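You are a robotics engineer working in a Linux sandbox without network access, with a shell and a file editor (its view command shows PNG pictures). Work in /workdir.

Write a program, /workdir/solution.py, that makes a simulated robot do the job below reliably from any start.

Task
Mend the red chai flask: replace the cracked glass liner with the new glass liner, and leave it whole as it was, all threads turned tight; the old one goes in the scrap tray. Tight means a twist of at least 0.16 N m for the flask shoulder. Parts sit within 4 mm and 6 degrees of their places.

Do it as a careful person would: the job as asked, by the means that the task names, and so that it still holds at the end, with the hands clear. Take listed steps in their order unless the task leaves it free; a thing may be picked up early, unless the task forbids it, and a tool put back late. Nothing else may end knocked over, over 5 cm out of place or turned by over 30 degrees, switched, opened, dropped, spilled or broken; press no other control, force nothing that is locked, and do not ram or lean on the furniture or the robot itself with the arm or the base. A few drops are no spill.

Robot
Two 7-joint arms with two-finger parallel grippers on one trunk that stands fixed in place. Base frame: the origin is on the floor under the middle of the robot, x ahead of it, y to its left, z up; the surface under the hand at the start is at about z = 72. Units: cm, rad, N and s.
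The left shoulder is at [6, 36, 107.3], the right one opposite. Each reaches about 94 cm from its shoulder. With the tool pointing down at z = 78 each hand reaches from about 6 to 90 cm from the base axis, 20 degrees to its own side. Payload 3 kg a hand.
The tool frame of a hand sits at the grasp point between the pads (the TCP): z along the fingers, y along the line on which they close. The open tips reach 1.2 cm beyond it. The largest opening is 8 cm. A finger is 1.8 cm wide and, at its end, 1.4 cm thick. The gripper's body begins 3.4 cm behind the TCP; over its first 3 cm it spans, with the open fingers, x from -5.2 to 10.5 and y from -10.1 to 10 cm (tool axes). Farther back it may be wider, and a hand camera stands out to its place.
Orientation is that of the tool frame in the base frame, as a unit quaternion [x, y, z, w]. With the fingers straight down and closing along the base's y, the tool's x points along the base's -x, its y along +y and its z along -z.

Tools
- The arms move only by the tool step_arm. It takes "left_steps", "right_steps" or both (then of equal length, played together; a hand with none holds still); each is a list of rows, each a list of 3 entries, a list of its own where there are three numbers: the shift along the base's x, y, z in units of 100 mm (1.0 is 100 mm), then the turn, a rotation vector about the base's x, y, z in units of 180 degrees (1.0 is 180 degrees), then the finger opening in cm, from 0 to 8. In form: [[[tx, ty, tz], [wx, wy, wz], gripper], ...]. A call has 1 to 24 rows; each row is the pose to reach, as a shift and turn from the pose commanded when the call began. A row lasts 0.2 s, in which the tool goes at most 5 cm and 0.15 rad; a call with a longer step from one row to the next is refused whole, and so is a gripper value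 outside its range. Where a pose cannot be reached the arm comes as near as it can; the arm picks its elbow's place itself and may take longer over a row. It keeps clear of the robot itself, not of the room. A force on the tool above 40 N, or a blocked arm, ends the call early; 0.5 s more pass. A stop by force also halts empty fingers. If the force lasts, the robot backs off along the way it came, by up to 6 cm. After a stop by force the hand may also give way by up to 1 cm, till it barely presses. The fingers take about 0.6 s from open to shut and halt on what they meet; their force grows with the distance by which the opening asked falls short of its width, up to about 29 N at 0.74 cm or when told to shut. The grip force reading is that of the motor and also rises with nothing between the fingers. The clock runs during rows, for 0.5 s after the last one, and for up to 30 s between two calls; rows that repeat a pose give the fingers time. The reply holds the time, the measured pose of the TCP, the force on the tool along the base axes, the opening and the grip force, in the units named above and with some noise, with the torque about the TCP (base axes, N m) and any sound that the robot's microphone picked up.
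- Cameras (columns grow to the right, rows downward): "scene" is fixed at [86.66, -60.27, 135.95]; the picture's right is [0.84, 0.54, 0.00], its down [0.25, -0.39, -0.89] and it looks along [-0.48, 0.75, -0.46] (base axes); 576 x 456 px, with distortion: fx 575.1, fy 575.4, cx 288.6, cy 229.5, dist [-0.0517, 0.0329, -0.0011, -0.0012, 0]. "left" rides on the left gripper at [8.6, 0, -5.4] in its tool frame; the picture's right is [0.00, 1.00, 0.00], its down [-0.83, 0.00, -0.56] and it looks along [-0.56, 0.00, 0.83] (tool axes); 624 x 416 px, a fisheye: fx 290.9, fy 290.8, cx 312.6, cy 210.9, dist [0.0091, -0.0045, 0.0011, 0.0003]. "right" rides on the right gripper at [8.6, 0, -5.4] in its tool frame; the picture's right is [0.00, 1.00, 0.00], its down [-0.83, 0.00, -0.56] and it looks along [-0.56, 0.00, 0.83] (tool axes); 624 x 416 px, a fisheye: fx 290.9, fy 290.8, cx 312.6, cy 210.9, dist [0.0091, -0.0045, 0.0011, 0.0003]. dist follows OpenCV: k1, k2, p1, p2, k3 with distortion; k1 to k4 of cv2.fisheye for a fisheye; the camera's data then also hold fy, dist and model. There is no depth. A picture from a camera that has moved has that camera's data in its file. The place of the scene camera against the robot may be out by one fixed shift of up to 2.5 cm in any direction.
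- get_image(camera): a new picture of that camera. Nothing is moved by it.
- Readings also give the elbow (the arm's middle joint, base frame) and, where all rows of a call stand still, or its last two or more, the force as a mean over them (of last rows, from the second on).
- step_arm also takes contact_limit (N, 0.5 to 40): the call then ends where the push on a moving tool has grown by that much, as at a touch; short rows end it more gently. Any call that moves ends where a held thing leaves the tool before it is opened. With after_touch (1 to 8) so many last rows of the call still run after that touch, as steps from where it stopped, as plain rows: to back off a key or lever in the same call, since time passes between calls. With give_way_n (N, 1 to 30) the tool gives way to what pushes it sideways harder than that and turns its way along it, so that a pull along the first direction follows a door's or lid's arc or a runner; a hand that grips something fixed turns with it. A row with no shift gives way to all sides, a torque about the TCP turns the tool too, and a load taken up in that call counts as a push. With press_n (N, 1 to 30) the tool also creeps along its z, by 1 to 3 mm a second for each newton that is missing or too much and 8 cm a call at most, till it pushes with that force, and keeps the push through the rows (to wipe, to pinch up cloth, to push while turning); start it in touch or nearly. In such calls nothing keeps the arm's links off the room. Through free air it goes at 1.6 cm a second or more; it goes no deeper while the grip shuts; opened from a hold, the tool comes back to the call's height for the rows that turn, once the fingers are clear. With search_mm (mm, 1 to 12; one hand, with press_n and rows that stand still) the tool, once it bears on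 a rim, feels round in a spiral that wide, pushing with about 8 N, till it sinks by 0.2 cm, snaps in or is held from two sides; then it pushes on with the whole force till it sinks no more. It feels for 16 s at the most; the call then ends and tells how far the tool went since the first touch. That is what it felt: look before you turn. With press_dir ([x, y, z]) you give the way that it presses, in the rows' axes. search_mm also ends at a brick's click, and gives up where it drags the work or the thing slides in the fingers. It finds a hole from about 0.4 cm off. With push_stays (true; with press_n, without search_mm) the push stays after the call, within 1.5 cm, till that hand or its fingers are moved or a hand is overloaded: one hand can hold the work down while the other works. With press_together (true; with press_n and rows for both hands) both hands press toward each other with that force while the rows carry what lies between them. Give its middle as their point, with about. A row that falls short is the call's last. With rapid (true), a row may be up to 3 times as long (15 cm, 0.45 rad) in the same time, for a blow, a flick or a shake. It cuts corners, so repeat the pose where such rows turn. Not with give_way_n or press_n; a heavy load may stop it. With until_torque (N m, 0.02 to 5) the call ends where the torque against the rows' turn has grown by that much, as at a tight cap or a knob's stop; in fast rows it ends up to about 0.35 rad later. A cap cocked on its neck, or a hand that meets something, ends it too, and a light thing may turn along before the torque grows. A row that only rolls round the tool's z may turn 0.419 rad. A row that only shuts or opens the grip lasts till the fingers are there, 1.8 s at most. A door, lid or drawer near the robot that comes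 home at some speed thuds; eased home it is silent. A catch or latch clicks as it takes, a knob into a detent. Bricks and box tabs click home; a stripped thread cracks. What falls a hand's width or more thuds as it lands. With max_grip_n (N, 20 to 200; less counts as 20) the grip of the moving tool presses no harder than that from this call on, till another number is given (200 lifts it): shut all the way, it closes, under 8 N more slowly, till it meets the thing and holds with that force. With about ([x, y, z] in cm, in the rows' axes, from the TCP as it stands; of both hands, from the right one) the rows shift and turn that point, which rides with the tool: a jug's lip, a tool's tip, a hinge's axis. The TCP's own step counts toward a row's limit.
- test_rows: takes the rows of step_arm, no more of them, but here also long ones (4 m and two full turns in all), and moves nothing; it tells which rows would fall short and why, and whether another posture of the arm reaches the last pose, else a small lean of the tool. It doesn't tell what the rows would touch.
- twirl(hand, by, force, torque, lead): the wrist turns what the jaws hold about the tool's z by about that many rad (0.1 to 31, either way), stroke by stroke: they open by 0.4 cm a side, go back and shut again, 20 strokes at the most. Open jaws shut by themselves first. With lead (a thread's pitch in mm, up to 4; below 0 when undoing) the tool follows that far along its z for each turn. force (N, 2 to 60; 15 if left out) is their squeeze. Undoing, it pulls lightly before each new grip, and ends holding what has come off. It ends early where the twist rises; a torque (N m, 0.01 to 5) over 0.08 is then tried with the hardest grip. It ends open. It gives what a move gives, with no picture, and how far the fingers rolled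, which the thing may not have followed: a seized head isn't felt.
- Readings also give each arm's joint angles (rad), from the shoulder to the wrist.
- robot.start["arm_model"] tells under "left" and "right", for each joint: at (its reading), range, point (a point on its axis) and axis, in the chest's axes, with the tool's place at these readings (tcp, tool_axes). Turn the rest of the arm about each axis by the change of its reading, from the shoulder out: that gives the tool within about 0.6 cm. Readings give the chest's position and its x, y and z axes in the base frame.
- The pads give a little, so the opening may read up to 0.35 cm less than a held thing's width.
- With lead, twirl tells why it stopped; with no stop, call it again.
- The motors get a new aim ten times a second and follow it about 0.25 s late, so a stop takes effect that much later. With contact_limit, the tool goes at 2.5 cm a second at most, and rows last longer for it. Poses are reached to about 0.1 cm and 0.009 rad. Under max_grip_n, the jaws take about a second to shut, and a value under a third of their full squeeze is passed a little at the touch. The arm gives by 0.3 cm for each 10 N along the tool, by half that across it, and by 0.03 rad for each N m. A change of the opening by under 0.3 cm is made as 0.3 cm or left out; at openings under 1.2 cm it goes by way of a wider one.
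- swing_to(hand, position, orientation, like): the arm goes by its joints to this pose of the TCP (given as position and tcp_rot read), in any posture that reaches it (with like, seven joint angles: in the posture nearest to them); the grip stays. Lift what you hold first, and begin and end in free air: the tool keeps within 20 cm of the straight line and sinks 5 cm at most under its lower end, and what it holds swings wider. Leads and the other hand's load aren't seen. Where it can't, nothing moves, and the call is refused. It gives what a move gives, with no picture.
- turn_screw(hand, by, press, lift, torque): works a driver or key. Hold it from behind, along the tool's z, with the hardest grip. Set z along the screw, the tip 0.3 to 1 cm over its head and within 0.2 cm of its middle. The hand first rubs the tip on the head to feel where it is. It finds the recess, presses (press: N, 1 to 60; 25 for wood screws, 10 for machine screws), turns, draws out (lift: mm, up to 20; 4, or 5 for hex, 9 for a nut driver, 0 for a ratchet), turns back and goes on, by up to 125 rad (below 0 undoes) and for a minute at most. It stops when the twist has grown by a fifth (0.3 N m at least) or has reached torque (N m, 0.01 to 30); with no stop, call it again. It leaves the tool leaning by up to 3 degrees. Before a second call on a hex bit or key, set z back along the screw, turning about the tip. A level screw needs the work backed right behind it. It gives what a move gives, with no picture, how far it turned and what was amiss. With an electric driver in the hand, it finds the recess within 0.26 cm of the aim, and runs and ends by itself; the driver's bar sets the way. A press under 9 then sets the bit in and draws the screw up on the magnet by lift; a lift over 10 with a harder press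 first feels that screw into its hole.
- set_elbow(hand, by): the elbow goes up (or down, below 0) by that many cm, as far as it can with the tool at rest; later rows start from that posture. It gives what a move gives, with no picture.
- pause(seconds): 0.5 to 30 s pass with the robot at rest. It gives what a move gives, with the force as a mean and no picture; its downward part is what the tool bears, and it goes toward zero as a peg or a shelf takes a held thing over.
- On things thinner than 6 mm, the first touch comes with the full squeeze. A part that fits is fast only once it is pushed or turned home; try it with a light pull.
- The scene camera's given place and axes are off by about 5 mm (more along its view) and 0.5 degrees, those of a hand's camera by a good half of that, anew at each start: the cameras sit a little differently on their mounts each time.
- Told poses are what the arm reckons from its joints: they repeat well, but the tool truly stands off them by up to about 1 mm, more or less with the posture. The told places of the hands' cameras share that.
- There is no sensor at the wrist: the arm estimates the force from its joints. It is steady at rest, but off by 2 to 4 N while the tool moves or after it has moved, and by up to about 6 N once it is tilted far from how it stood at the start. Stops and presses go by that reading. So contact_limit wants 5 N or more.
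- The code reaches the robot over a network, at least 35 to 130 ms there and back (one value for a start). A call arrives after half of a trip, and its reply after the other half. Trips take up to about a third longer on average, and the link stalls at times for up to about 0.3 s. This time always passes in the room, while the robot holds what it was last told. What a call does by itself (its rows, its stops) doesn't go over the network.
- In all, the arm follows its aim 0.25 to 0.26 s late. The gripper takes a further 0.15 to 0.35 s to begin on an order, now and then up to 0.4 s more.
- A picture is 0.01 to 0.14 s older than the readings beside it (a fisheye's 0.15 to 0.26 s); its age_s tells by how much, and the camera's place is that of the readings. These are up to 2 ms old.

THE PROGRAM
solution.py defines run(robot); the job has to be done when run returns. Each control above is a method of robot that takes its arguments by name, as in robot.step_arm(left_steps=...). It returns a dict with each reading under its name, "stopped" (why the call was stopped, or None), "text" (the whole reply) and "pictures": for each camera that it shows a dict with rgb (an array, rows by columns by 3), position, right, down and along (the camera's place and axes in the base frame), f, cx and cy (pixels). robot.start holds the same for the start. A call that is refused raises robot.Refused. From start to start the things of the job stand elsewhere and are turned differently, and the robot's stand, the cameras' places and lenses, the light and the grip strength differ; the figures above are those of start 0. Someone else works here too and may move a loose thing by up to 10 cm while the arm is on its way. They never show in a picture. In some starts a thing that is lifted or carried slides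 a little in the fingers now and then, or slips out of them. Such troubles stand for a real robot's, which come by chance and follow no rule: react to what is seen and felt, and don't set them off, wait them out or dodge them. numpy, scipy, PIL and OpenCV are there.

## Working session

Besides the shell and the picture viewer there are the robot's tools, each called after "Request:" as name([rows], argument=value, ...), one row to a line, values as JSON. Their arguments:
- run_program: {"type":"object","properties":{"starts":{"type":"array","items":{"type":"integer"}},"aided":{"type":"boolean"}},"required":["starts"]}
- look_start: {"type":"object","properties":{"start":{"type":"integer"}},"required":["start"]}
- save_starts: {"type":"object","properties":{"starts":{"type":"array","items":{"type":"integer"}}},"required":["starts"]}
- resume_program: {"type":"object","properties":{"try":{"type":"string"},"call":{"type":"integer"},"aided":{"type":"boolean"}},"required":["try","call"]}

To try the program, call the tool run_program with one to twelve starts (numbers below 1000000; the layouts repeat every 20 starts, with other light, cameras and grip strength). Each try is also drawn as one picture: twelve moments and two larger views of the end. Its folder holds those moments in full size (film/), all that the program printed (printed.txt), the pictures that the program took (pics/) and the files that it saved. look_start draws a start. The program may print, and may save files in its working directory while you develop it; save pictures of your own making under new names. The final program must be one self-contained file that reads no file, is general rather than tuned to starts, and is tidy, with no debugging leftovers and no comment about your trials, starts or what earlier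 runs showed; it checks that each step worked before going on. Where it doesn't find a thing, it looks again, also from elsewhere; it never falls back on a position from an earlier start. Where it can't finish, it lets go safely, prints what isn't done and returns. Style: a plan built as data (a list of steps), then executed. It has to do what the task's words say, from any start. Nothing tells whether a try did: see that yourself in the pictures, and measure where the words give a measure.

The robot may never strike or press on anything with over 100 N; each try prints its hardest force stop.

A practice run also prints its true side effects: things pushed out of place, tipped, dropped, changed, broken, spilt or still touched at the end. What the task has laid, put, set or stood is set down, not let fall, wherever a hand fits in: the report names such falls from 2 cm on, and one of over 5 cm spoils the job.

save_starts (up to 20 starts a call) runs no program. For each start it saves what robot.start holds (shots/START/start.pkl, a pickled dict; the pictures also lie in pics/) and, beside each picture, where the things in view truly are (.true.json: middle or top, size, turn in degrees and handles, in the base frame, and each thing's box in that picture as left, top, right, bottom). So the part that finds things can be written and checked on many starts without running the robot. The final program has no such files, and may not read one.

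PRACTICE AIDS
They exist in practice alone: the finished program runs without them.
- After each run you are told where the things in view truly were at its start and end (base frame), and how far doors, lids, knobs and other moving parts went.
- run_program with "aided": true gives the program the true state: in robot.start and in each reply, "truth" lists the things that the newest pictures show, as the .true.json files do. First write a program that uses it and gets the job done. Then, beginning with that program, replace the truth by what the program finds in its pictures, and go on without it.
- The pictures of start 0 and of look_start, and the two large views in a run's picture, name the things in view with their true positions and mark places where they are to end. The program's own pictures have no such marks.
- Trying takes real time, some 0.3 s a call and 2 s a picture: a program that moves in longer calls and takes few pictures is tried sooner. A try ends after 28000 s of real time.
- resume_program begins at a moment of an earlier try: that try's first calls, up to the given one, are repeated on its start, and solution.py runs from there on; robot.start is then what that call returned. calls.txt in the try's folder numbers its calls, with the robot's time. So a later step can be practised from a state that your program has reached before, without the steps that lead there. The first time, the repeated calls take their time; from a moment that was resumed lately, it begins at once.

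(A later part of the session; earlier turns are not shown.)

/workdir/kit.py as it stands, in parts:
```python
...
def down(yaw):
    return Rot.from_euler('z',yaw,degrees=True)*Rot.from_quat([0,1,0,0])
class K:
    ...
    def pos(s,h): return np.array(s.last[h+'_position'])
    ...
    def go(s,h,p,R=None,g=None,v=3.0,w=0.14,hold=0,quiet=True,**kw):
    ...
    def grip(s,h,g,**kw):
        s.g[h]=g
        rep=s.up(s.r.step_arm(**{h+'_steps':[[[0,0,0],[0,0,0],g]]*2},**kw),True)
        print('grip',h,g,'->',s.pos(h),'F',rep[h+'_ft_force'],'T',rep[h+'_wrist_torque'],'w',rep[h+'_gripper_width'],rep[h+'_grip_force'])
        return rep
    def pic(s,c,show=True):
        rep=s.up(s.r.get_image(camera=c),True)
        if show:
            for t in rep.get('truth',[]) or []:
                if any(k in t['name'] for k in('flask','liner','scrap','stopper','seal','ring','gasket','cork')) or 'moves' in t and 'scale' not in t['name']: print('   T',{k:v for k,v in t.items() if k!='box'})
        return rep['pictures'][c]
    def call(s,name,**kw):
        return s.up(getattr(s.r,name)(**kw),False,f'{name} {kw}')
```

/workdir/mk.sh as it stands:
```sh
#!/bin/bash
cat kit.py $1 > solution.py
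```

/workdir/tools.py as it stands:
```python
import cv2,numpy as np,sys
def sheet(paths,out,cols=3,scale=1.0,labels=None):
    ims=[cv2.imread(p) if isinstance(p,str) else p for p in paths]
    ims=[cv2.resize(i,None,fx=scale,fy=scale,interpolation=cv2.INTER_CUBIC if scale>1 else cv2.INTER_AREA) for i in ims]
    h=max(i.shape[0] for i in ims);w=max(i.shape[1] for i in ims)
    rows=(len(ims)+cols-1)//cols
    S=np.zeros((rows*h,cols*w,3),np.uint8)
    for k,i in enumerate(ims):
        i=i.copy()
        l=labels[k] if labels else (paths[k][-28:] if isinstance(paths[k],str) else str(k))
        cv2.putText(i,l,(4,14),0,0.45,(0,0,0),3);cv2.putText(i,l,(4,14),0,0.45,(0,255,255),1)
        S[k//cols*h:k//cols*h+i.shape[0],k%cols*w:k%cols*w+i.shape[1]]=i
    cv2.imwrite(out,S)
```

View /workdir/tmp/a.png

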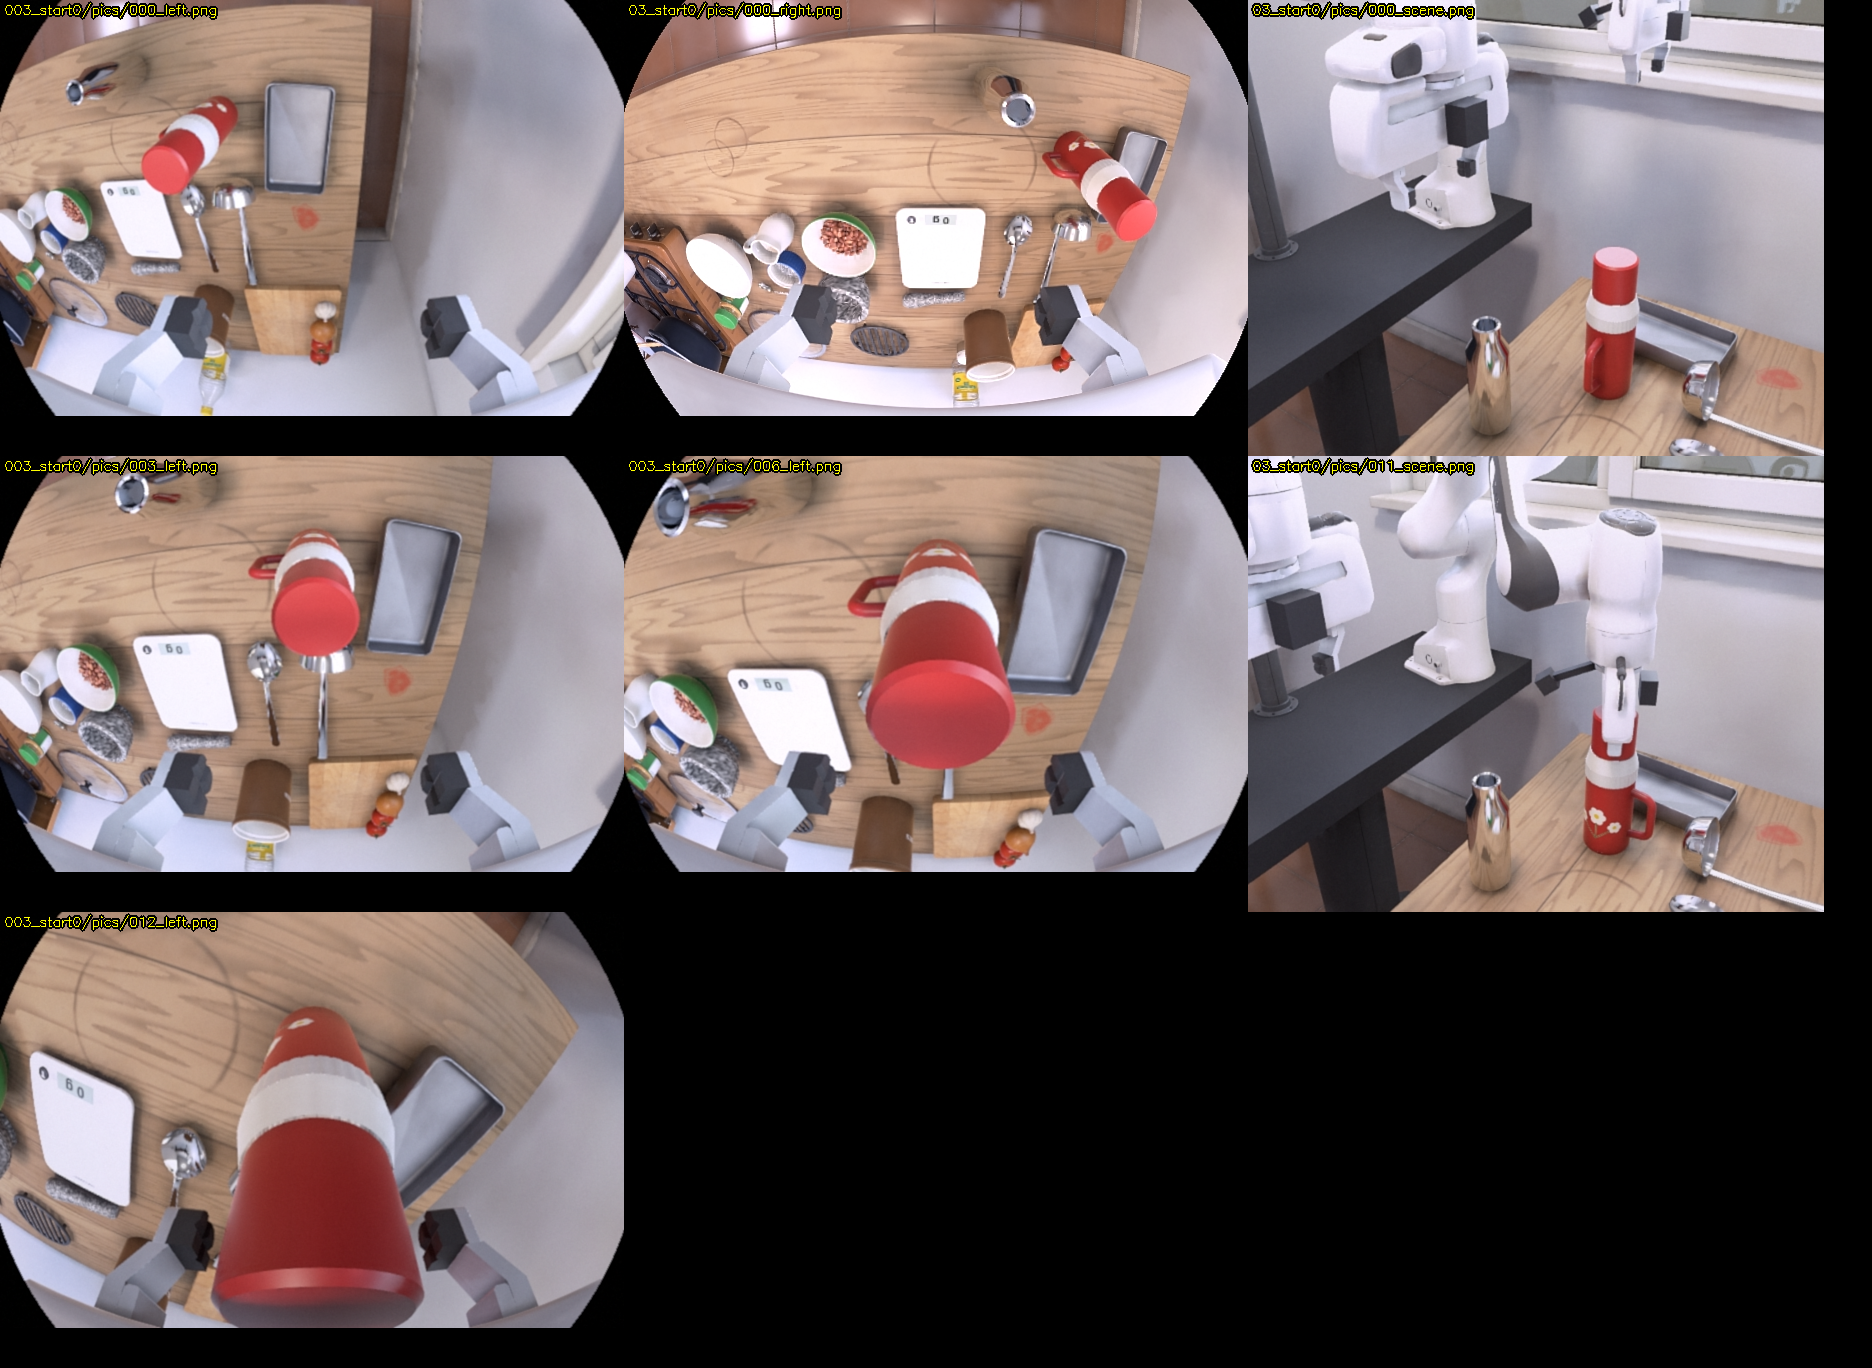

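```bash
cd /workdir; cat > e2.py <<'E'
def run(robot):
    k=K(robot)
    c=k.pos('left')
    k.call('pause',seconds=1)
    k.go('left',c+[0,0,1.5],down(0),g=0,v=0.5)
    k.call('pause',seconds=1)
    k.pic('scene')
    k.go('left',c+[0,0,8],down(0),g=0,v=1)
    k.call('pause',seconds=1)
    k.pic('scene')
    k.pic('left')
E
./mk.sh e2.py
```

```text
(no output)
```

Request:
resume_program(try="003_start0", call=7, aided=true)

```text
start 0: the program ran to its end; ended at 17 s after 8 calls; force stops 0; side effects: cf casing was pushed out of place; cf cup is still touched; picture: runs/004_start0/film.png
truly, at the start (base frame, cm): new glass liner middle [49.0, -12.8, 80.6], turned -1.0 degrees; flask shoulder middle [59.5, 3.0, 88.3], turned -90.0 degrees; red flask cup middle [59.5, 3.0, 91.8], turned -90.0 degrees; scrap top [64.1, 17.0, 72.4], turned -94.0 degrees; flask casing middle [59.5, 1.0, 79.0], turned -90.0 degrees; scrap tray middle [64.1, 17.0, 73.7], turned -94.0 degrees
truly, at the end (base frame, cm): new glass liner middle [49.0, -12.8, 80.6], turned -1.0 degrees; flask shoulder middle [59.5, 3.0, 96.3], turned -90.0 degrees; red flask cup middle [59.5, 3.0, 99.8], turned -90.0 degrees; scrap top [64.1, 17.0, 72.4], turned -94.0 degrees; flask casing middle [59.5, 0.9, 87.0], turned -90.0 degrees; scrap tray middle [64.1, 17.0, 73.7], turned -94.0 degrees; ladle middle [86.0, 5.0, 76.4], turned 180.0 degrees; serving spoon middle [86.0, -5.0, 73.1], turned 180.0 degrees; kitchen scale tare button middle [73.9, -26.0, 73.9], slid to -0.0 (shut 0.0, open 0.2); kitchen scale middle [82.5, -20.5, 72.9], turned -90.0 degrees
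truly, parts that move: kitchen scale tare button slides from 0 (shut) to 2 (open) mm: -0 at the start, -0 to -0 on the way, -0 at the end
9] F [-0.3, -0.9, -5.5] T [0.07, 0.06, -0.02] w 6.18 28.7 q [0.337, 0.305, 0.236, 1.85, -0.08, 0.99, 0.606]
-- pause {'seconds': 1} 
 time_s: 17.0
left_position: [59.39, 3.04, 100.38]
left_tcp_rot: [0.0, 1.0, -0.003, 0.002]
left_ft_force: [0.0, -1.3, -4.9]
left_mean force: [-0.09, -1.2, -5.24]
left_wrist_torque: [0.11, 0.09, -0.02]
left_gripper_width: 6.18
left_grip_force: 29.5
left_joint angles: [0.337, 0.305, 0.236, 1.85, -0.082, 0.99, 0.606]
left_elbow: [21.5, 28.51, 134.99]
right_position: [45.02, -34.97, 112.0]
right_tcp_rot: [0.0, 1.0, 0.0, 0.0]
right_ft_force: [0.4, 0.7, -0.3]
right_mean force: [0.24, 0.62, -0.24]
right_wrist_torque: [-0.23, 0.04, 0.0]
right_gripper_width: 7.99
right_grip_force: 0.1
right_joint angles: [0.054, -0.522, -0.024, 2.461, -0.012, 1.203, 0.038]
right_elbow: [-2.62, -36.7, 138.81]
chest position: [0.01, 0.01, 107.3]
chest axes: [[1.0, 0.0, -0.0001], [0.0, 1.0, 0.0], [0.0001, 0.0, 1.0]]
   T {'name': 'new glass liner', 'centre': [49.0, -12.8, 80.6], 'size': [5.8, 5.5, 17.2], 'yaw': -1.0, 'tilt': 0, 'foot_top_z': [72.0, 89.2]}
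   T {'name': 'flask shoulder', 'centre': [59.5, 3.0, 96.3], 'size': [7.5, 7.3, 7.4], 'yaw': -90.0, 'tilt': 1, 'foot_top_z': [92.5, 100.0]}
   T {'name': 'red flask cup', 'centre': [59.5, 3.0, 99.8], 'size': [6.2, 6.2, 5.9], 'yaw': -90.0, 'tilt': 1, 'foot_top_z': [96.8, 102.7]}
   T {'name': 'scrap', 'top': [64.1, 17.0, 72.4], 'size': [10.4, 19.4], 'yaw': -94.0}
   T {'name': 'flask casing', 'centre': [59.5, 0.9, 87.0], 'size': [11.2, 7.2, 14.0], 'yaw': -90.0, 'tilt': 1, 'foot_top_z': [79.9, 94.1]}
   T {'name': 'scrap tray', 'centre': [64.1, 17.0, 73.7], 'size': [11.0, 20.0, 3.5], 'yaw': -94.0, 'tilt': 0, 'foot_top_z': [72.0, 75.5]}
   T {'name': 'new glass liner', 'centre': [49.0, -12.8, 80.6], 'size': [5.8, 5.5, 17.2], 'yaw': -1.0, 'tilt': 0, 'foot_top_z': [72.0, 89.2]}
   T {'name': 'flask shoulder', 'centre': [59.5, 3.0, 96.3], 'size': [7.5, 7.3, 7.4], 'yaw': -90.0, 'tilt': 1, 'foot_top_z': [92.5, 100.0]}
   T {'name': 'red flask cup', 'centre': [59.5, 3.0, 99.8], 'size': [6.2, 6.2, 5.9], 'yaw': -90.0, 'tilt': 1, 'foot_top_z': [96.8, 102.7]}
   T {'name': 'scrap', 'top': [64.1, 17.0, 72.4], 'size': [10.4, 19.4], 'yaw': -94.0}
   T {'name': 'flask casing', 'centre': [59.5, 0.9, 87.0], 'size': [11.2, 7.2, 14.0], 'yaw': -90.0, 'tilt': 1, 'foot_top_z': [79.9, 94.1]}
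   T {'name': 'scrap tray', 'centre': [64.1, 17.0, 73.7], 'size': [11.0, 20.0, 3.5], 'yaw': -94.0, 'tilt': 0, 'foot_top_z': [72.0, 75.5]}
```

```bash
cd /workdir; cat > kin.py <<'E'
import numpy as np, pickle
from scipy.spatial.transform import Rotation as Rot
from scipy.optimize import least_squares
S=pickle.load(open('/workdir/shots/0/start.pkl','rb'))
CH=np.array([0,0,107.3])
def rod(a,t):
    K=np.array([[0,-a[2],a[1]],[a[2],0,-a[0]],[-a[1],a[0],0]])
    return np.eye(3)+np.sin(t)*K+(1-np.cos(t))*K@K
class Arm:
    def __init__(s,h):
        m=S['arm_model'][h]; s.at=np.array(m['at']); s.rng=np.array(m['range']); s.pt=np.array(m['point'])+CH
        s.ax=np.array(m['axis']); s.ax/=np.linalg.norm(s.ax,axis=1)[:,None]; s.tcp=np.array(m['tcp'])+CH; s.R=Rot.from_matrix(np.array(m['tool_axes']).T).as_matrix()
    def fk(s,q):
        R=np.eye(3);t=np.zeros(3);P=[];A=[]
        for i in range(7):
            P.append(R@s.pt[i]+t);A.append(R@s.ax[i])
            r=rod(s.ax[i],q[i]-s.at[i]); t=t+R@(s.pt[i]-r@s.pt[i]); R=R@r
        return R@s.tcp+t,R@s.R,np.array(P),np.array(A)
    def ik(s,p,Rt,q0,margin=0.05,it=80):
        q=np.array(q0,float); lo=s.rng[:,0]+margin; hi=s.rng[:,1]-margin; mid=(lo+hi)/2
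        for k in range(it):
            x,R,P,A=s.fk(q)
            e=np.r_[(p-x)/30,Rot.from_matrix(Rt@R.T).as_rotvec()]
            J=np.vstack([np.cross(A,x-P).T/30,A.T])
            if np.linalg.norm(e)<1e-3 and k>0: return q,True
            W=np.ones(7)
            for _ in range(2):
                Jw=J*W; dq=W*(Jw.T@np.linalg.solve(Jw@Jw.T+1e-3*np.eye(6),e))
                W=np.where(((q>=hi-1e-6)&(dq>0))|((q<=lo+1e-6)&(dq<0)),0.0,W)
            dq*=min(1,0.3/ (np.abs(dq).max()+1e-9))
            q=np.clip(q+dq,lo,hi)
        return q,False
def side(az,pitch,camup):
    """az: direction from the flask to the hand; pitch: downward tilt"""
    a=np.radians(az);p=np.radians(pitch)
    z=np.array([-np.cos(a)*np.cos(p),-np.sin(a)*np.cos(p),-np.sin(p)])
    up=np.array([-np.cos(a)*np.sin(p),-np.sin(a)*np.sin(p),np.cos(p)])
    x=up if camup else -up
    return np.c_[x,np.cross(z,x),z]
def down(yaw): return (Rot.from_euler('z',yaw,degrees=True)*Rot.from_quat([0,1,0,0])).as_matrix()
def track(arm,q,p,R,n=25):
    x,R0,_,_=arm.fk(q); rv=Rot.from_matrix(R@R0.T).as_rotvec()
    for k in range(1,n+1):
        q,ok=arm.ik(x+(p-x)*k/n,Rot.from_rotvec(rv*k/n).as_matrix()@R0,q)
    return q,ok
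E
cat > t1.py <<'E'
from kin import *
np.set_printoptions(precision=2,suppress=True,linewidth=160)
for h,azs,r in [('left',[90,110,130,150],0),('right',[-90,-110,-130,-150],7)]:
    A=Arm(h)
    for az in azs:
        for pitch in [0,15,30,45]:
            out=''
            for F in [(44.5,3),(59.5,3),(44.5,13),(59.5,13)]:
                p=np.array([F[0],F[1]-r,80.])
                q,ok=track(A,A.at,p,side(az,pitch,False))
                m=np.minimum(q-A.rng[:,0],A.rng[:,1]-q)
                out+=f' {"OK" if ok else "--"} j{m.argmin()+1}:{m.min():.2f}'
            print(h,az,pitch,out,q)
E
python3 t1.py
cat > cam.py <<'E'
import numpy as np,cv2,json
def load(path):
    d=json.load(open(path[:-4]+'.json')); d={k:(np.array(v) if isinstance(v,list) else v) for k,v in d.items()}
    d['rgb']=cv2.imread(path)[:,:,::-1].copy(); return d
def proj(c,P):
    P=np.asarray(P,float)-c['position']; x=P@c['right'];y=P@c['down'];z=P@c['along'];k=c['dist']
    if c['model']=='fisheye':
        r=np.hypot(x,y)+1e-9;t=np.arctan2(r,z);d=t*(1+k[0]*t**2+k[1]*t**4+k[2]*t**6+k[3]*t**8);u=d*x/r;v=d*y/r
    else:
        a=x/z;b=y/z;r2=a*a+b*b;g=1+k[0]*r2+k[1]*r2*r2+k[4]*r2**3
        u=a*g+2*k[2]*a*b+k[3]*(r2+2*a*a);v=b*g+k[2]*(r2+2*b*b)+2*k[3]*a*b
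    return np.stack([c['f']*u+c['cx'],c['fy']*v+c['cy']],-1)
def ray(c,uv):
    uv=np.asarray(uv,float);u=(uv[...,0]-c['cx'])/c['f'];v=(uv[...,1]-c['cy'])/c['fy'];k=c['dist']
    if c['model']=='fisheye':
        d=np.hypot(u,v)+1e-9;t=d.copy()
        for _ in range(6): t=d/(1+k[0]*t**2+k[1]*t**4+k[2]*t**6+k[3]*t**8)
        x,y,z=np.sin(t)*u/d,np.sin(t)*v/d,np.cos(t)
    else:
        x,y=u.copy(),v.copy()
        for _ in range(6):
            r2=x*x+y*y;g=1+k[0]*r2+k[1]*r2*r2
            x,y=(u-2*k[2]*x*y-k[3]*(r2+2*x*x))/g,(v-k[2]*(r2+2*y*y)-2*k[3]*x*y)/g
        z=np.ones_like(x)
    D=x[...,None]*c['right']+y[...,None]*c['down']+z[...,None]*c['along']
    return D/np.linalg.norm(D,axis=-1,keepdims=True)
def hit(c,uv,z):
    D=ray(c,uv);return c['position']+D*((z-c['position'][2])/D[...,2])[...,None]
def ortho(c,z,x0,x1,y0,y1,res):
    X,Y=np.meshgrid(np.arange(x1,x0,-res),np.arange(y1,y0,-res),indexing='ij')
    uv=proj(c,np.stack([X,Y,np.full_like(X,z)],-1)).astype(np.float32)
    return cv2.remap(c['rgb'],uv[...,0],uv[...,1],cv2.INTER_LINEAR)
E
python3 -c "
from cam import *
from tools import *
ims=[]
for n in ['left','right']:
    c=load(f'shots/0/pics/000_{n}.png')
    im=ortho(c,72,20,110,-55,45,0.11)[:,:,::-1].copy()
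    for x in range(20,111,10): cv2.line(im,(0,int((110-x)/.11)),(2000,int((110-x)/.11)),(0,255,0),1);cv2.putText(im,str(x),(0,int((110-x)/.11)),0,.5,(0,0,255),1)
    for y in range(-50,46,10): cv2.line(im,(int((45-y)/.11),0),(int((45-y)/.11),2000),(0,255,0),1);cv2.putText(im,str(y),(int((45-y)/.11),30),0,.5,(0,0,255),1)
    ims.append(im)
sheet(ims,'tmp/a.png',2)
c=load('shots/0/pics/000_left.png')
print(hit(c,[[400,120],[392,200],[385,238],[360,238]],0))
"
```

```text
left 90 0  OK j7:0.66 OK j2:0.84 OK j7:0.61 OK j2:0.85 [ 0.16  0.87 -0.12  1.92  1.68  1.63 -2.78]
left 90 15  OK j4:0.66 OK j2:0.95 OK j4:0.58 OK j7:0.93 [ 0.16  0.74 -0.06  2.    1.58  1.32 -2.72]
left 90 30  OK j4:0.65 OK j2:1.03 OK j4:0.54 OK j4:0.99 [ 0.14  0.64  0.04  2.05  1.46  1.01 -2.61]
left 90 45  OK j4:0.67 OK j2:1.05 OK j4:0.53 OK j4:0.96 [ 0.09  0.58  0.19  2.08  1.24  0.7  -2.41]
left 110 0  OK j5:0.41 OK j5:0.62 OK j4:0.46 OK j7:0.76 [ 0.29  0.79 -0.19  2.14  2.09  1.58 -2.89]
left 110 15  OK j5:0.44 OK j5:0.70 OK j4:0.42 OK j7:0.83 [ 0.26  0.65 -0.1   2.18  2.01  1.22 -2.82]
left 110 30  OK j5:0.48 OK j5:0.84 OK j4:0.43 OK j4:0.87 [ 0.21  0.57  0.03  2.17  1.9   0.85 -2.71]
left 110 45  OK j5:0.59 OK j6:0.75 OK j4:0.48 OK j4:0.90 [ 0.09  0.55  0.26  2.14  1.66  0.48 -2.49]
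left 130 0  -- j2:0.05 OK j5:0.11 -- j2:0.05 OK j5:0.29 [ 0.48  0.74 -0.25  2.31  2.57  1.57 -2.94]
left 130 15  OK j7:0.05 OK j5:0.19 -- j2:0.05 OK j5:0.37 [ 0.41  0.6  -0.15  2.3   2.49  1.16 -2.92]
left 130 30  -- j5:0.05 OK j5:0.27 OK j5:0.20 OK j5:0.46 [ 0.32  0.53  0.    2.23  2.4   0.74 -2.85]
left 130 45  OK j5:0.07 OK j6:0.07 OK j5:0.28 OK j5:0.62 [ 0.12  0.56  0.28  2.11  2.25  0.31 -2.74]
left 150 0  -- j2:0.05 -- j5:0.05 -- j4:0.05 -- j2:0.05 [-1.1   1.68  0.99  2.29 -0.79 -0.53 -1.24]
left 150 15  -- j2:0.05 -- j5:0.05 -- j2:0.05 -- j2:0.05 [-1.1   1.68  1.1   2.35 -0.27 -0.53 -1.64]
left 150 30  -- j6:0.05 -- j6:0.05 -- j6:0.05 -- j6:0.05 [-0.67  0.95  0.91  2.42 -0.14 -0.53 -0.75]
left 150 45  OK j7:0.05 -- j6:0.05 -- j6:0.05 -- j6:0.05 [-0.04  0.66  0.43  2.38  0.07 -0.53 -0.39]
right -90 0  OK j7:0.67 OK j2:0.84 OK j5:0.70 OK j2:0.79 [ 0.4   0.94  0.01  1.76  1.93  1.4  -2.73]
right -90 15  OK j4:0.64 OK j7:0.96 OK j5:0.76 OK j2:0.89 [ 0.35  0.84  0.12  1.8   1.79  1.06 -2.65]
right -90 30  OK j4:0.63 OK j2:1.04 OK j4:0.81 OK j2:0.93 [ 0.27  0.79  0.29  1.81  1.56  0.71 -2.49]
right -90 45  OK j4:0.66 OK j4:1.05 OK j4:0.86 OK j2:0.91 [ 0.13  0.82  0.54  1.84  1.05  0.36 -2.09]
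right -110 0  OK j5:0.37 OK j5:0.60 OK j5:0.20 OK j5:0.47 [ 0.53  0.86 -0.05  1.94  2.4   1.34 -2.88]
right -110 15  OK j5:0.44 OK j5:0.69 OK j5:0.27 OK j5:0.57 [ 0.46  0.76  0.07  1.93  2.29  0.95 -2.83]
right -110 30  OK j5:0.50 OK j5:0.83 OK j5:0.34 OK j5:0.75 [ 0.33  0.75  0.3   1.85  2.11  0.53 -2.74]
right -110 45  OK j5:0.61 OK j6:0.85 OK j5:0.48 OK j6:0.38 [-0.14  1.03  0.91  1.97  0.64 -0.2  -1.65]
right -130 0  -- j2:0.05 OK j5:0.08 -- j2:0.05 OK j7:0.06 [-0.25  1.14  0.8   1.97  2.5   0.97 -3.59]
right -130 15  -- j2:0.05 OK j5:0.19 -- j2:0.05 OK j5:0.08 [ 0.35  0.76  0.27  1.98  2.78  0.85 -3.17]
right -130 30  -- j5:0.05 OK j5:0.28 -- j5:0.05 -- j6:0.05 [-0.24  1.22  0.97  2.04  0.11 -0.53 -1.13]
right -130 45  OK j5:0.10 OK j6:0.06 -- j6:0.05 OK j6:0.12 [ 0.3   0.85  0.34  2.05 -0.12 -0.46 -0.31]
right -150 0  -- j2:0.05 -- j2:0.05 -- j7:0.05 -- j5:0.05 [-0.2   1.11  1.01  2.01 -2.81  1.12  2.03]
right -150 15  -- j2:0.05 -- j5:0.05 -- j2:0.05 -- j5:0.05 [-0.27  1.13  1.01  1.99 -2.81  0.93  2.03]
right -150 30  -- j6:0.05 -- j6:0.05 -- j5:0.05 OK j7:0.05 [-0.3   1.15  0.98  1.95 -2.81  0.75  2.03]
right -150 45  OK j7:0.05 -- j6:0.05 OK j7:0.05 OK j6:0.05 [ 1.23  0.97 -0.71  2.   -0.48 -0.53  1.  ]
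[[ 80.91851758  58.40705043   0.        ]
 [122.71399802  60.09305496   0.        ]
 [147.61740502  60.02472721   0.        ]
 [147.36930985  45.81346646   0.        ]]
```

View /workdir/tmp/a.png

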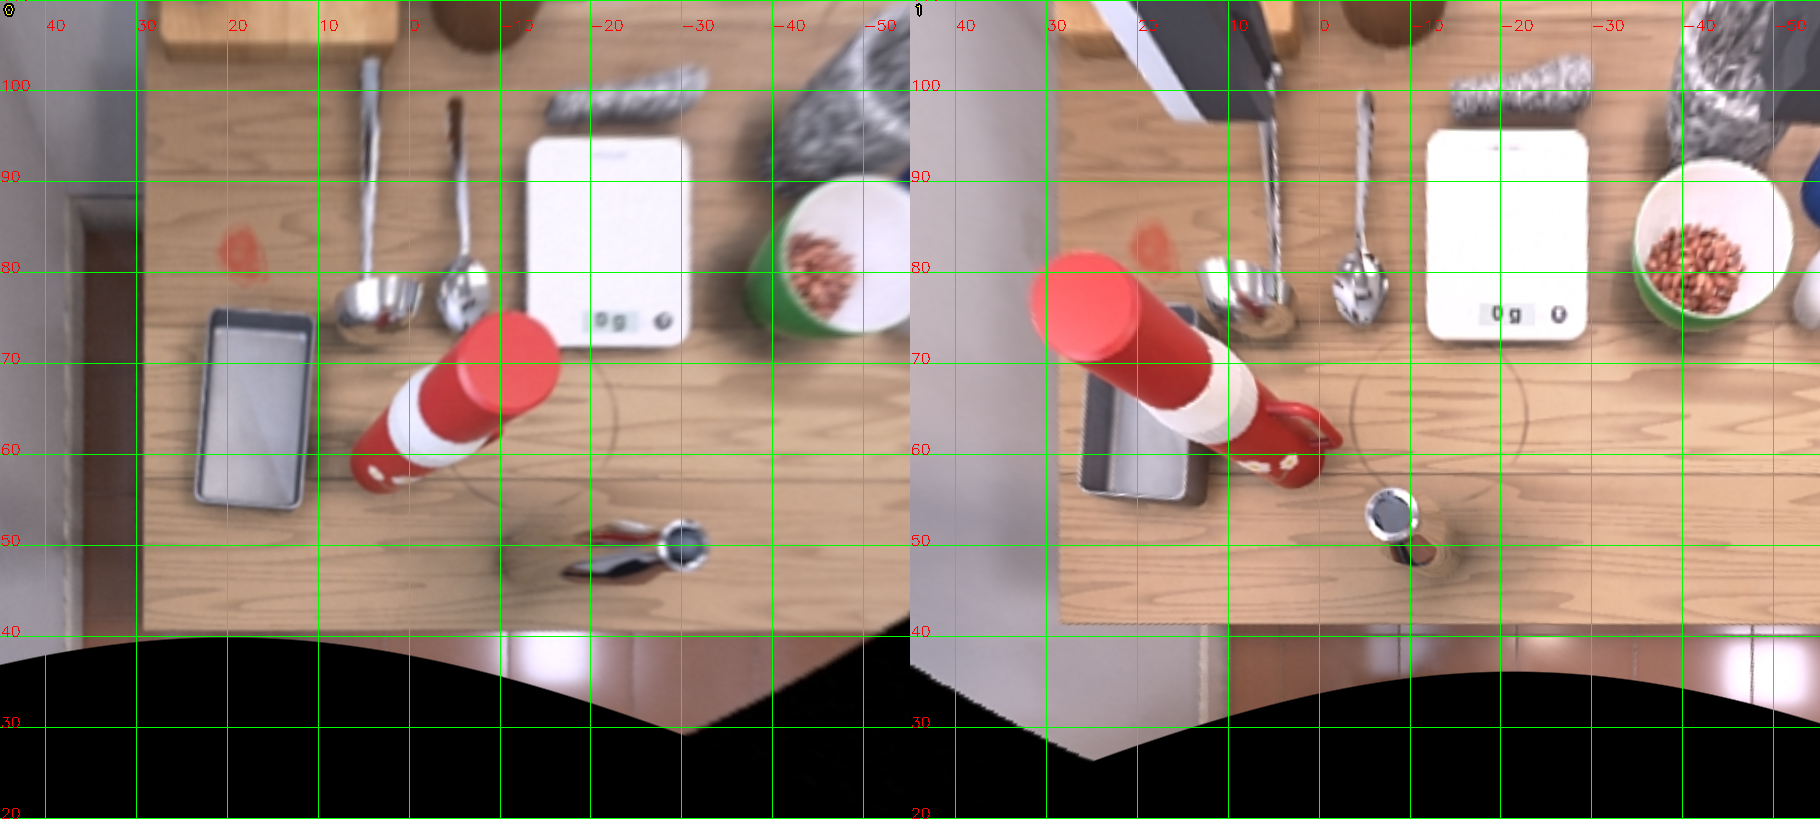

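```bash
cd /workdir; cat >> kit.py <<'E'
def side(az,pitch,camup=True):
    a=np.radians(az);p=np.radians(pitch)
    z=np.array([-np.cos(a)*np.cos(p),-np.sin(a)*np.cos(p),-np.sin(p)])
    up=np.array([-np.cos(a)*np.sin(p),-np.sin(a)*np.sin(p),np.cos(p)])
    x=up if camup else -up
    return Rot.from_matrix(np.c_[x,np.cross(z,x),z])
E
cat > e3.py <<'E'
def run(robot):
    k=K(robot)
    c=np.array(k.truth['red flask cup']['centre'])
    R=side(-90,15)
    k.go('right',[c[0],c[1]-22,100],side(-90,70))
    k.go('right',[c[0],c[1]-22,92],R)
    k.pic('right',False)
    k.go('right',[c[0],c[1]-14,81],R,g=4)
    k.pic('right',False)
    k.go('right',[c[0],c[1]-6.7,79.5],R,v=1)
    k.pic('right',False)
    k.grip('right',0)
    k.go('left',[c[0],c[1],100],down(0))
    k.go('left',[c[0],c[1],92.3],down(0),v=1.5)
    k.pic('scene')
    k.grip('left',0)
    k.call('twirl',hand='left',by=-1.5,force=25,lead=-3)
    k.pic('scene')
    k.pic('right',False)
    k.call('twirl',hand='left',by=-15,force=25,lead=-3)
    k.pic('scene')
    k.pic('right',False)
E
./mk.sh e3.py
```

```text
(no output)
```

Request:
run_program(starts=[15], aided=true)

```text
start 15: the program ran to its end; ended at 103 s after 18 calls; force stops 0; side effects: cf cup is still touched; cf casing is still touched; picture: runs/005_start15/film.png
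truly, at the start (base frame, cm): new glass liner middle [42.3, 9.3, 80.6], turned 93.0 degrees; flask shoulder middle [54.5, 13.0, 88.3], turned -90.0 degrees; red flask cup middle [54.5, 13.0, 91.8], turned -90.0 degrees; scrap top [49.4, 27.7, 72.4], turned -76.0 degrees; flask casing middle [54.5, 11.0, 79.0], turned -90.0 degrees; kitchen scale tare button middle [68.9, -16.0, 73.9], slid to -0.0 (shut 0.0, open 0.2); serving spoon middle [81.0, 5.0, 73.1], turned 180.0 degrees; ladle middle [81.0, 15.0, 76.4], turned 180.0 degrees; kitchen scale middle [77.5, -10.5, 72.9], turned -90.0 degrees
truly, at the end (base frame, cm): new glass liner middle [42.3, 9.3, 80.6], turned 93.0 degrees; flask shoulder middle [54.4, 13.0, 89.7], turned 132.0 degrees; red flask cup middle [54.4, 13.0, 93.2], turned 136.0 degrees; scrap top [49.4, 27.7, 72.4], turned -76.0 degrees; flask casing middle [54.5, 11.0, 79.0], turned -89.0 degrees; ladle middle [81.0, 15.0, 76.4], turned 180.0 degrees; serving spoon middle [81.0, 5.0, 73.1], turned 180.0 degrees; scrap tray middle [49.4, 27.7, 73.7], turned -76.0 degrees; kitchen scale tare button middle [68.9, -16.0, 73.9], slid to -0.0 (shut 0.0, open 0.2); kitchen scale middle [77.5, -10.5, 72.9], turned -90.0 degrees; groundnut bowl middle [72.5, -30.0, 75.4], turned 180.0 degrees; pestle middle [92.5, -12.0, 73.9], turned -85.0 degrees
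truly, parts that move: kitchen scale tare button slides from 0 (shut) to 2 (open) mm: -0 at the start, -0 to -0 on the way, -0 at the end
 0.0], [0.0, 0.0, 1.0]]
fingers rolled: -1.501
strokes: 2
   T {'name': 'new glass liner', 'centre': [42.3, 9.3, 80.6], 'size': [5.8, 5.5, 17.2], 'yaw': 93.0, 'tilt': 0, 'foot_top_z': [72.0, 89.2]}
   T {'name': 'flask shoulder', 'centre': [54.4, 13.0, 88.4], 'size': [7.5, 7.3, 7.4], 'yaw': -8.0, 'tilt': 0, 'foot_top_z': [84.7, 92.1]}
   T {'name': 'red flask cup', 'centre': [54.4, 13.0, 91.9], 'size': [6.2, 6.2, 5.9], 'yaw': -4.0, 'tilt': 0, 'foot_top_z': [88.9, 94.8]}
   T {'name': 'scrap', 'top': [49.4, 27.7, 72.4], 'size': [10.4, 19.4], 'yaw': -76.0}
   T {'name': 'flask casing', 'centre': [54.4, 11.0, 79.0], 'size': [11.2, 7.2, 14.0], 'yaw': -89.0, 'tilt': 0, 'foot_top_z': [72.0, 86.0]}
   T {'name': 'scrap tray', 'centre': [49.4, 27.7, 73.7], 'size': [11.0, 20.0, 3.5], 'yaw': -76.0, 'tilt': 0, 'foot_top_z': [72.0, 75.5]}
-- twirl {'hand': 'left', 'by': -15, 'force': 25, 'lead': -3} 
 time_s: 103.0
left_position: [54.4, 13.03, 93.83]
left_tcp_rot: [0.125, 0.992, 0.004, -0.002]
left_ft_force: [-0.2, 0.8, -0.5]
left_wrist_torque: [-0.17, -0.01, 0.03]
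left_gripper_width: 6.11
left_grip_force: 22.8
left_joint angles: [0.23, 0.154, 0.215, 2.25, -0.058, 0.75, 0.234]
left_elbow: [18.09, 31.4, 137.31]
right_position: [54.53, 6.28, 79.51]
right_tcp_rot: [0.56, 0.561, 0.43, -0.433]
right_ft_force: [4.5, -4.0, 2.2]
right_wrist_torque: [-0.19, 0.04, 0.51]
right_gripper_width: 1.15
right_grip_force: 28.2
right_joint angles: [0.368, 0.778, 0.136, 1.943, 1.866, 1.065, 0.389]
right_elbow: [31.69, -24.88, 124.09]
chest position: [0.01, -0.01, 107.3]
chest axes: [[1.0, 0.0, 0.0], [0.0, 1.0, 0.0], [0.0, 0.0, 1.0]]
fingers rolled: -14.992
strokes: 6
stopped: it has come off its thread and is still held
   T {'name': 'new glass liner', 'centre': [42.3, 9.3, 80.6], 'size': [5.8, 5.5, 17.2], 'yaw': 93.0, 'tilt': 0, 'foot_top_z': [72.0, 89.2]}
   T {'name': 'flask shoulder', 'centre': [54.4, 13.0, 89.7], 'size': [7.5, 7.3, 7.4], 'yaw': 132.0, 'tilt': 0, 'foot_top_z': [86.0, 93.4]}
   T {'name': 'red flask cup', 'centre': [54.4, 13.0, 93.2], 'size': [6.2, 6.2, 5.9], 'yaw': 136.0, 'tilt': 0, 'foot_top_z': [90.2, 96.1]}
   T {'name': 'scrap', 'top': [49.4, 27.7, 72.4], 'size': [10.4, 19.4], 'yaw': -76.0}
   T {'name': 'flask casing', 'centre': [54.5, 11.0, 79.0], 'size': [11.2, 7.2, 14.0], 'yaw': -89.0, 'tilt': 0, 'foot_top_z': [72.0, 86.0]}
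   T {'name': 'scrap tray', 'centre': [49.4, 27.7, 73.7], 'size': [11.0, 20.0, 3.5], 'yaw': -76.0, 'tilt': 0, 'foot_top_z': [72.0, 75.5]}
```

```bash
cd /workdir; grep -v "^   T\|chest\|elbow" runs/005_start15/printed.txt | cut -c1-220| head -40; cat runs/005_start15/calls.txt | tr '\n' ';'; python3 -c "
from tools import *
import glob
sheet(sorted(glob.glob('runs/005_start15/pics/*.png'))[3:],'tmp/a.png',3,1)"
```

```text
go right [ 54.5  -9.  100. ] -> [54.49 -8.99 99.98] F [1.5, -0.5, 2.7] T [-0.1, 0.26, 0.14] w 8.0 0.2 q [0.449, 0.052, -0.005, 2.244, 0.475, 0.749, 1.684]
go right [54.5 -9.  92. ] -> [54.51 -9.02 92.07] F [5.7, -3.6, 2.5] T [0.01, 0.21, 0.7] w 8.0 0.1 q [0.194, 0.353, 0.01, 2.271, 1.614, 1.236, 0.534]
go right [54.5 -1.  81. ] -> [54.48 -0.96 80.92] F [3.2, -4.2, 3.3] T [-0.04, 0.11, 0.43] w 4.0 0.1 q [0.297, 0.684, 0.07, 2.073, 1.78, 1.159, 0.377]
go right [54.5  6.3 79.5] -> [54.5   6.3  79.51] F [5.3, -5.2, 2.6] T [-0.08, 0.2, 0.57] w 4.0 0.1 q [0.372, 0.775, 0.134, 1.943, 1.866, 1.059, 0.389]
grip right 0 -> [54.51  6.28 79.51] F [5.8, -4.6, 2.2] T [-0.01, 0.27, 0.64] w 1.15 29.0
go left [ 54.5  13.  100. ] -> [54.51 13.   99.98] F [-2.5, 0.3, 2.1] T [-0.07, -0.14, 0.0] w 8.0 0.0 q [0.171, 0.054, 0.274, 2.199, -0.021, 0.892, 0.459]
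go left [54.5 13.  92.3] -> [54.45 12.96 92.32] F [-0.8, 1.6, -0.6] T [-0.24, 0.03, 0.03] w 8.0 0.0 q [0.182, 0.185, 0.264, 2.258, -0.073, 0.707, 0.496]
grip left 0 -> [54.48 13.04 92.32] F [-0.2, 0.3, -0.2] T [-0.09, 0.03, 0.01] w 6.18 29.0
-- twirl {'hand': 'left', 'by': -1.5, 'force': 25, 'lead': -3} 
 time_s: 31.2
left_position: [54.49, 12.98, 92.46]
left_tcp_rot: [-0.228, 0.974, 0.001, 0.0]
left_ft_force: [-0.6, 0.9, 1.8]
left_mean force: [-0.41, 1.22, 1.87]
left_wrist_torque: [-0.2, -0.03, 0.03]
left_gripper_width: 7.81
left_grip_force: 0.1
left_joint angles: [0.236, 0.18, 0.208, 2.257, -0.059, 0.71, 0.946]
right_position: [54.5, 6.28, 79.51]
right_tcp_rot: [0.56, 0.561, 0.43, -0.433]
right_ft_force: [5.0, -4.5, 2.4]
right_mean force: [5.11, -4.61, 2.42]
right_wrist_torque: [-0.16, 0.24, 0.62]
right_gripper_width: 1.15
right_grip_force: 29.2
right_joint angles: [0.37, 0.778, 0.136, 1.943, 1.864, 1.066, 0.389]
fingers rolled: -1.501
strokes: 2
-- twirl {'hand': 'left', 'by': -15, 'force': 25, 'lead': -3} 
 time_s: 103.0
left_position: [54.4, 13.03, 93.83]
left_tcp_rot: [0.125, 0.992, 0.004, -0.002]
left_ft_force: [-0.2, 0.8, -0.5]
left_wrist_torque: [-0.17, -0.01, 0.03]
left_gripper_width: 6.11
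left_grip_force: 22.8
left_joint angles: [0.23, 0.154, 0.215, 2.25, -0.058, 0.75, 0.234]
right_position: [54.53, 6.28, 79.51]
right_tcp_rot: [0.56, 0.561, 0.43, -0.433]
right_ft_force: [4.5, -4.0, 2.2]
1 3.0 s step_arm;2 5.1 s step_arm;3 5.2 s get_image;4 6.8 s step_arm;5 6.9 s get_image;6 9.1 s step_arm;7 9.2 s get_image;8 10.8 s step_arm;9 13.6 s step_arm;10 15.3 s step_arm;11 15.4 s get_image;12 17.4 s step_arm;13 31.2 s twirl;14 31.3 s get_image;15 31.4 s get_image;16 103.0 s twirl;17 103.1 s get_image;18 103.2 s get_image;
```

View /workdir/tmp/a.png

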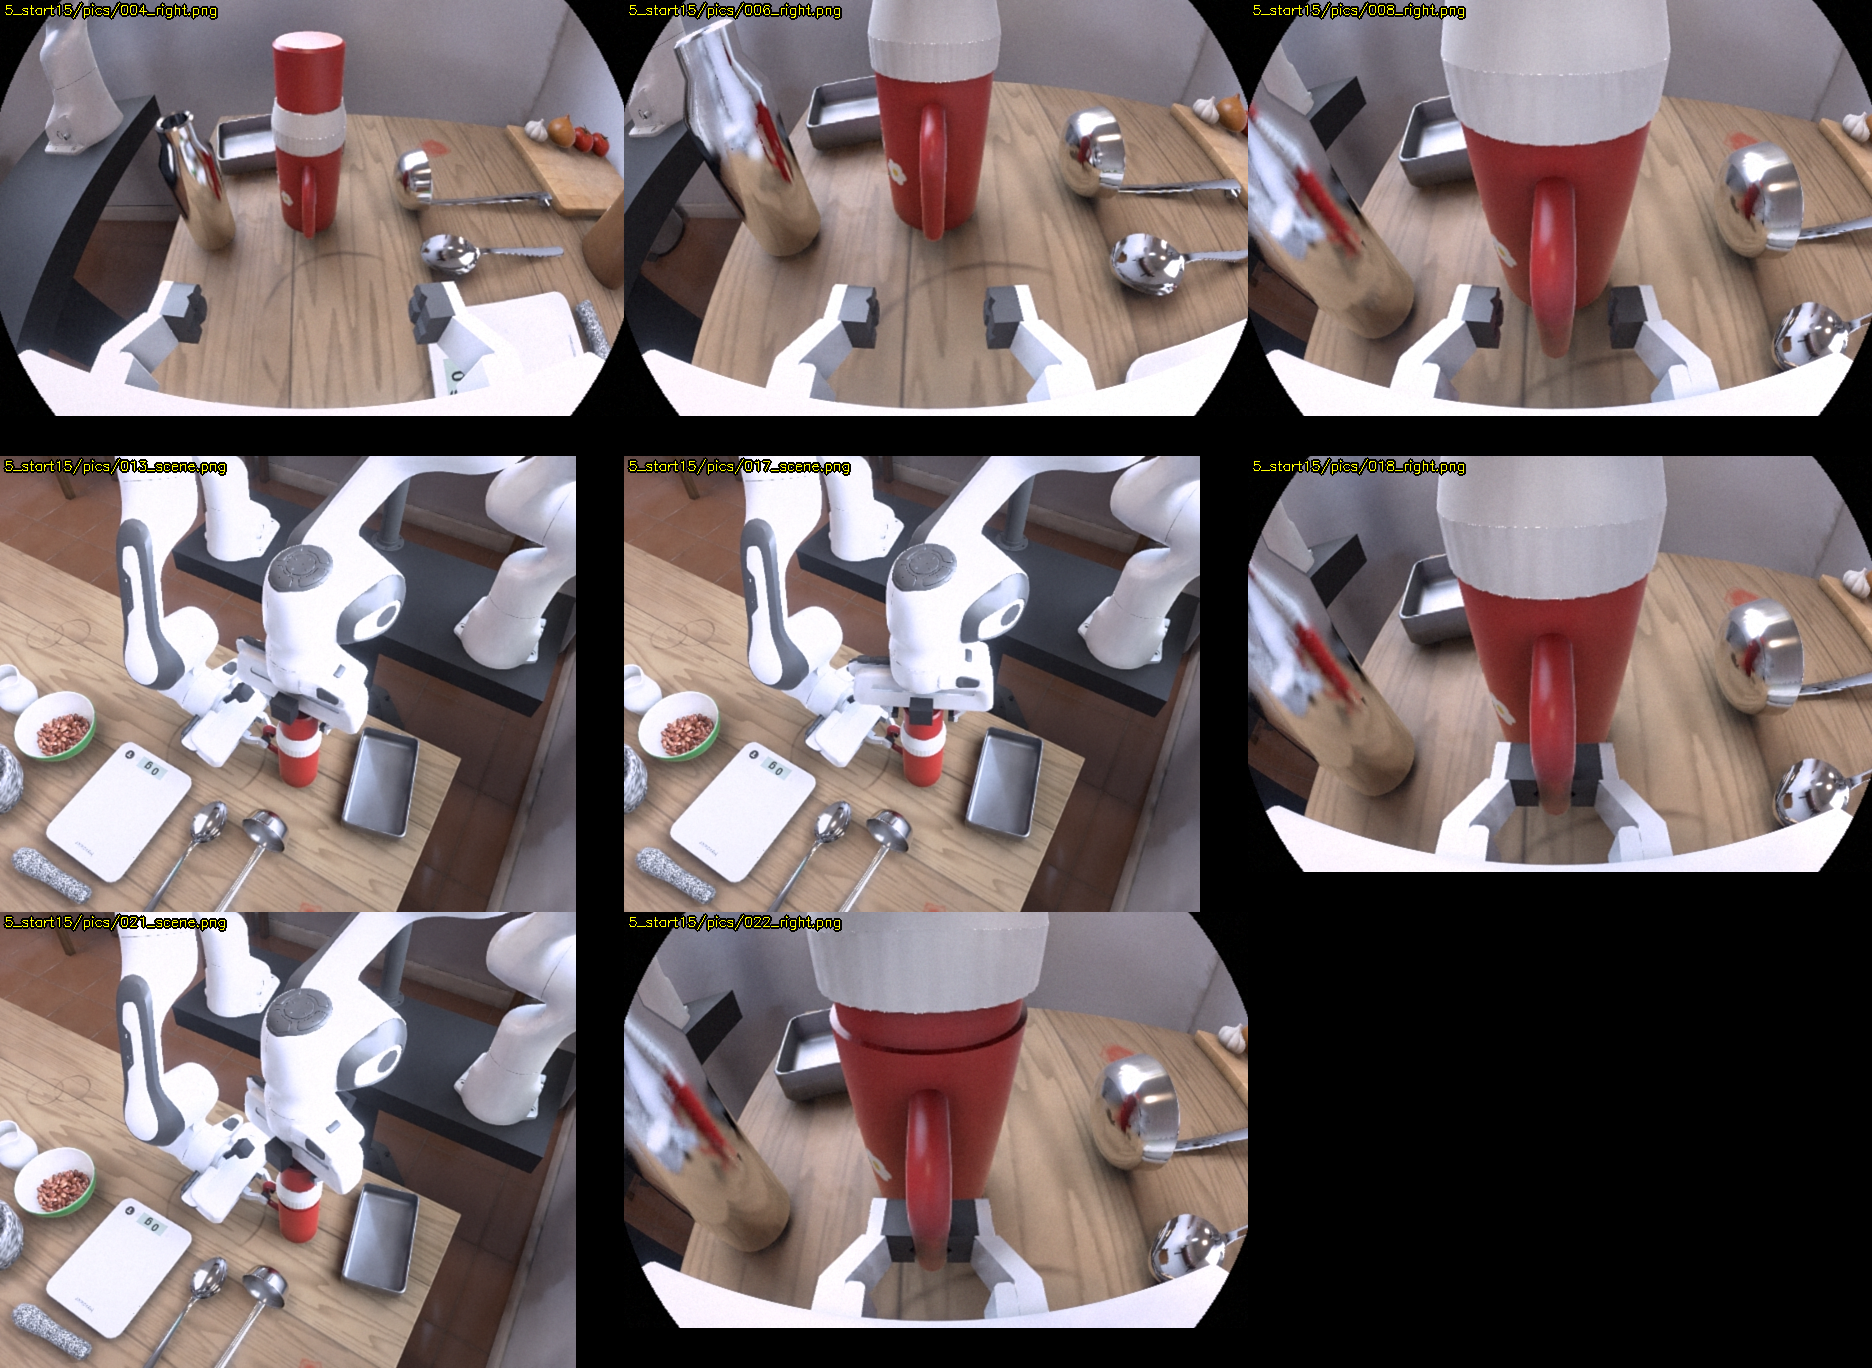

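```bash
cd /workdir; cat > e4.py <<'E'
def run(robot):
    k=K(robot)
    k.g={'left':0,'right':0}
    c=k.pos('left')
    k.call('pause',seconds=1)
    k.go('left',c+[0,0,2],v=0.5)
    k.pic('right')
    k.go('left',c+[0,0,7],v=1)
    k.pic('right',False)
    k.pic('scene')
    k.go('left',c+[0,14,12],down(0),v=2)
    k.call('pause',seconds=1)
    k.pic('left')
    k.pic('scene')
    k.grip('right',4)
    k.go('right',[c[0],c[1]-14,81],v=2)
    k.go('right',[c[0],c[1]-14,90],v=2)
    k.pic('right')
    k.go('right',[c[0],c[1]-14,94],side(-90,-10),v=2)
    k.pic('right',False)
E
./mk.sh e4.py
```

```text
(no output)
```

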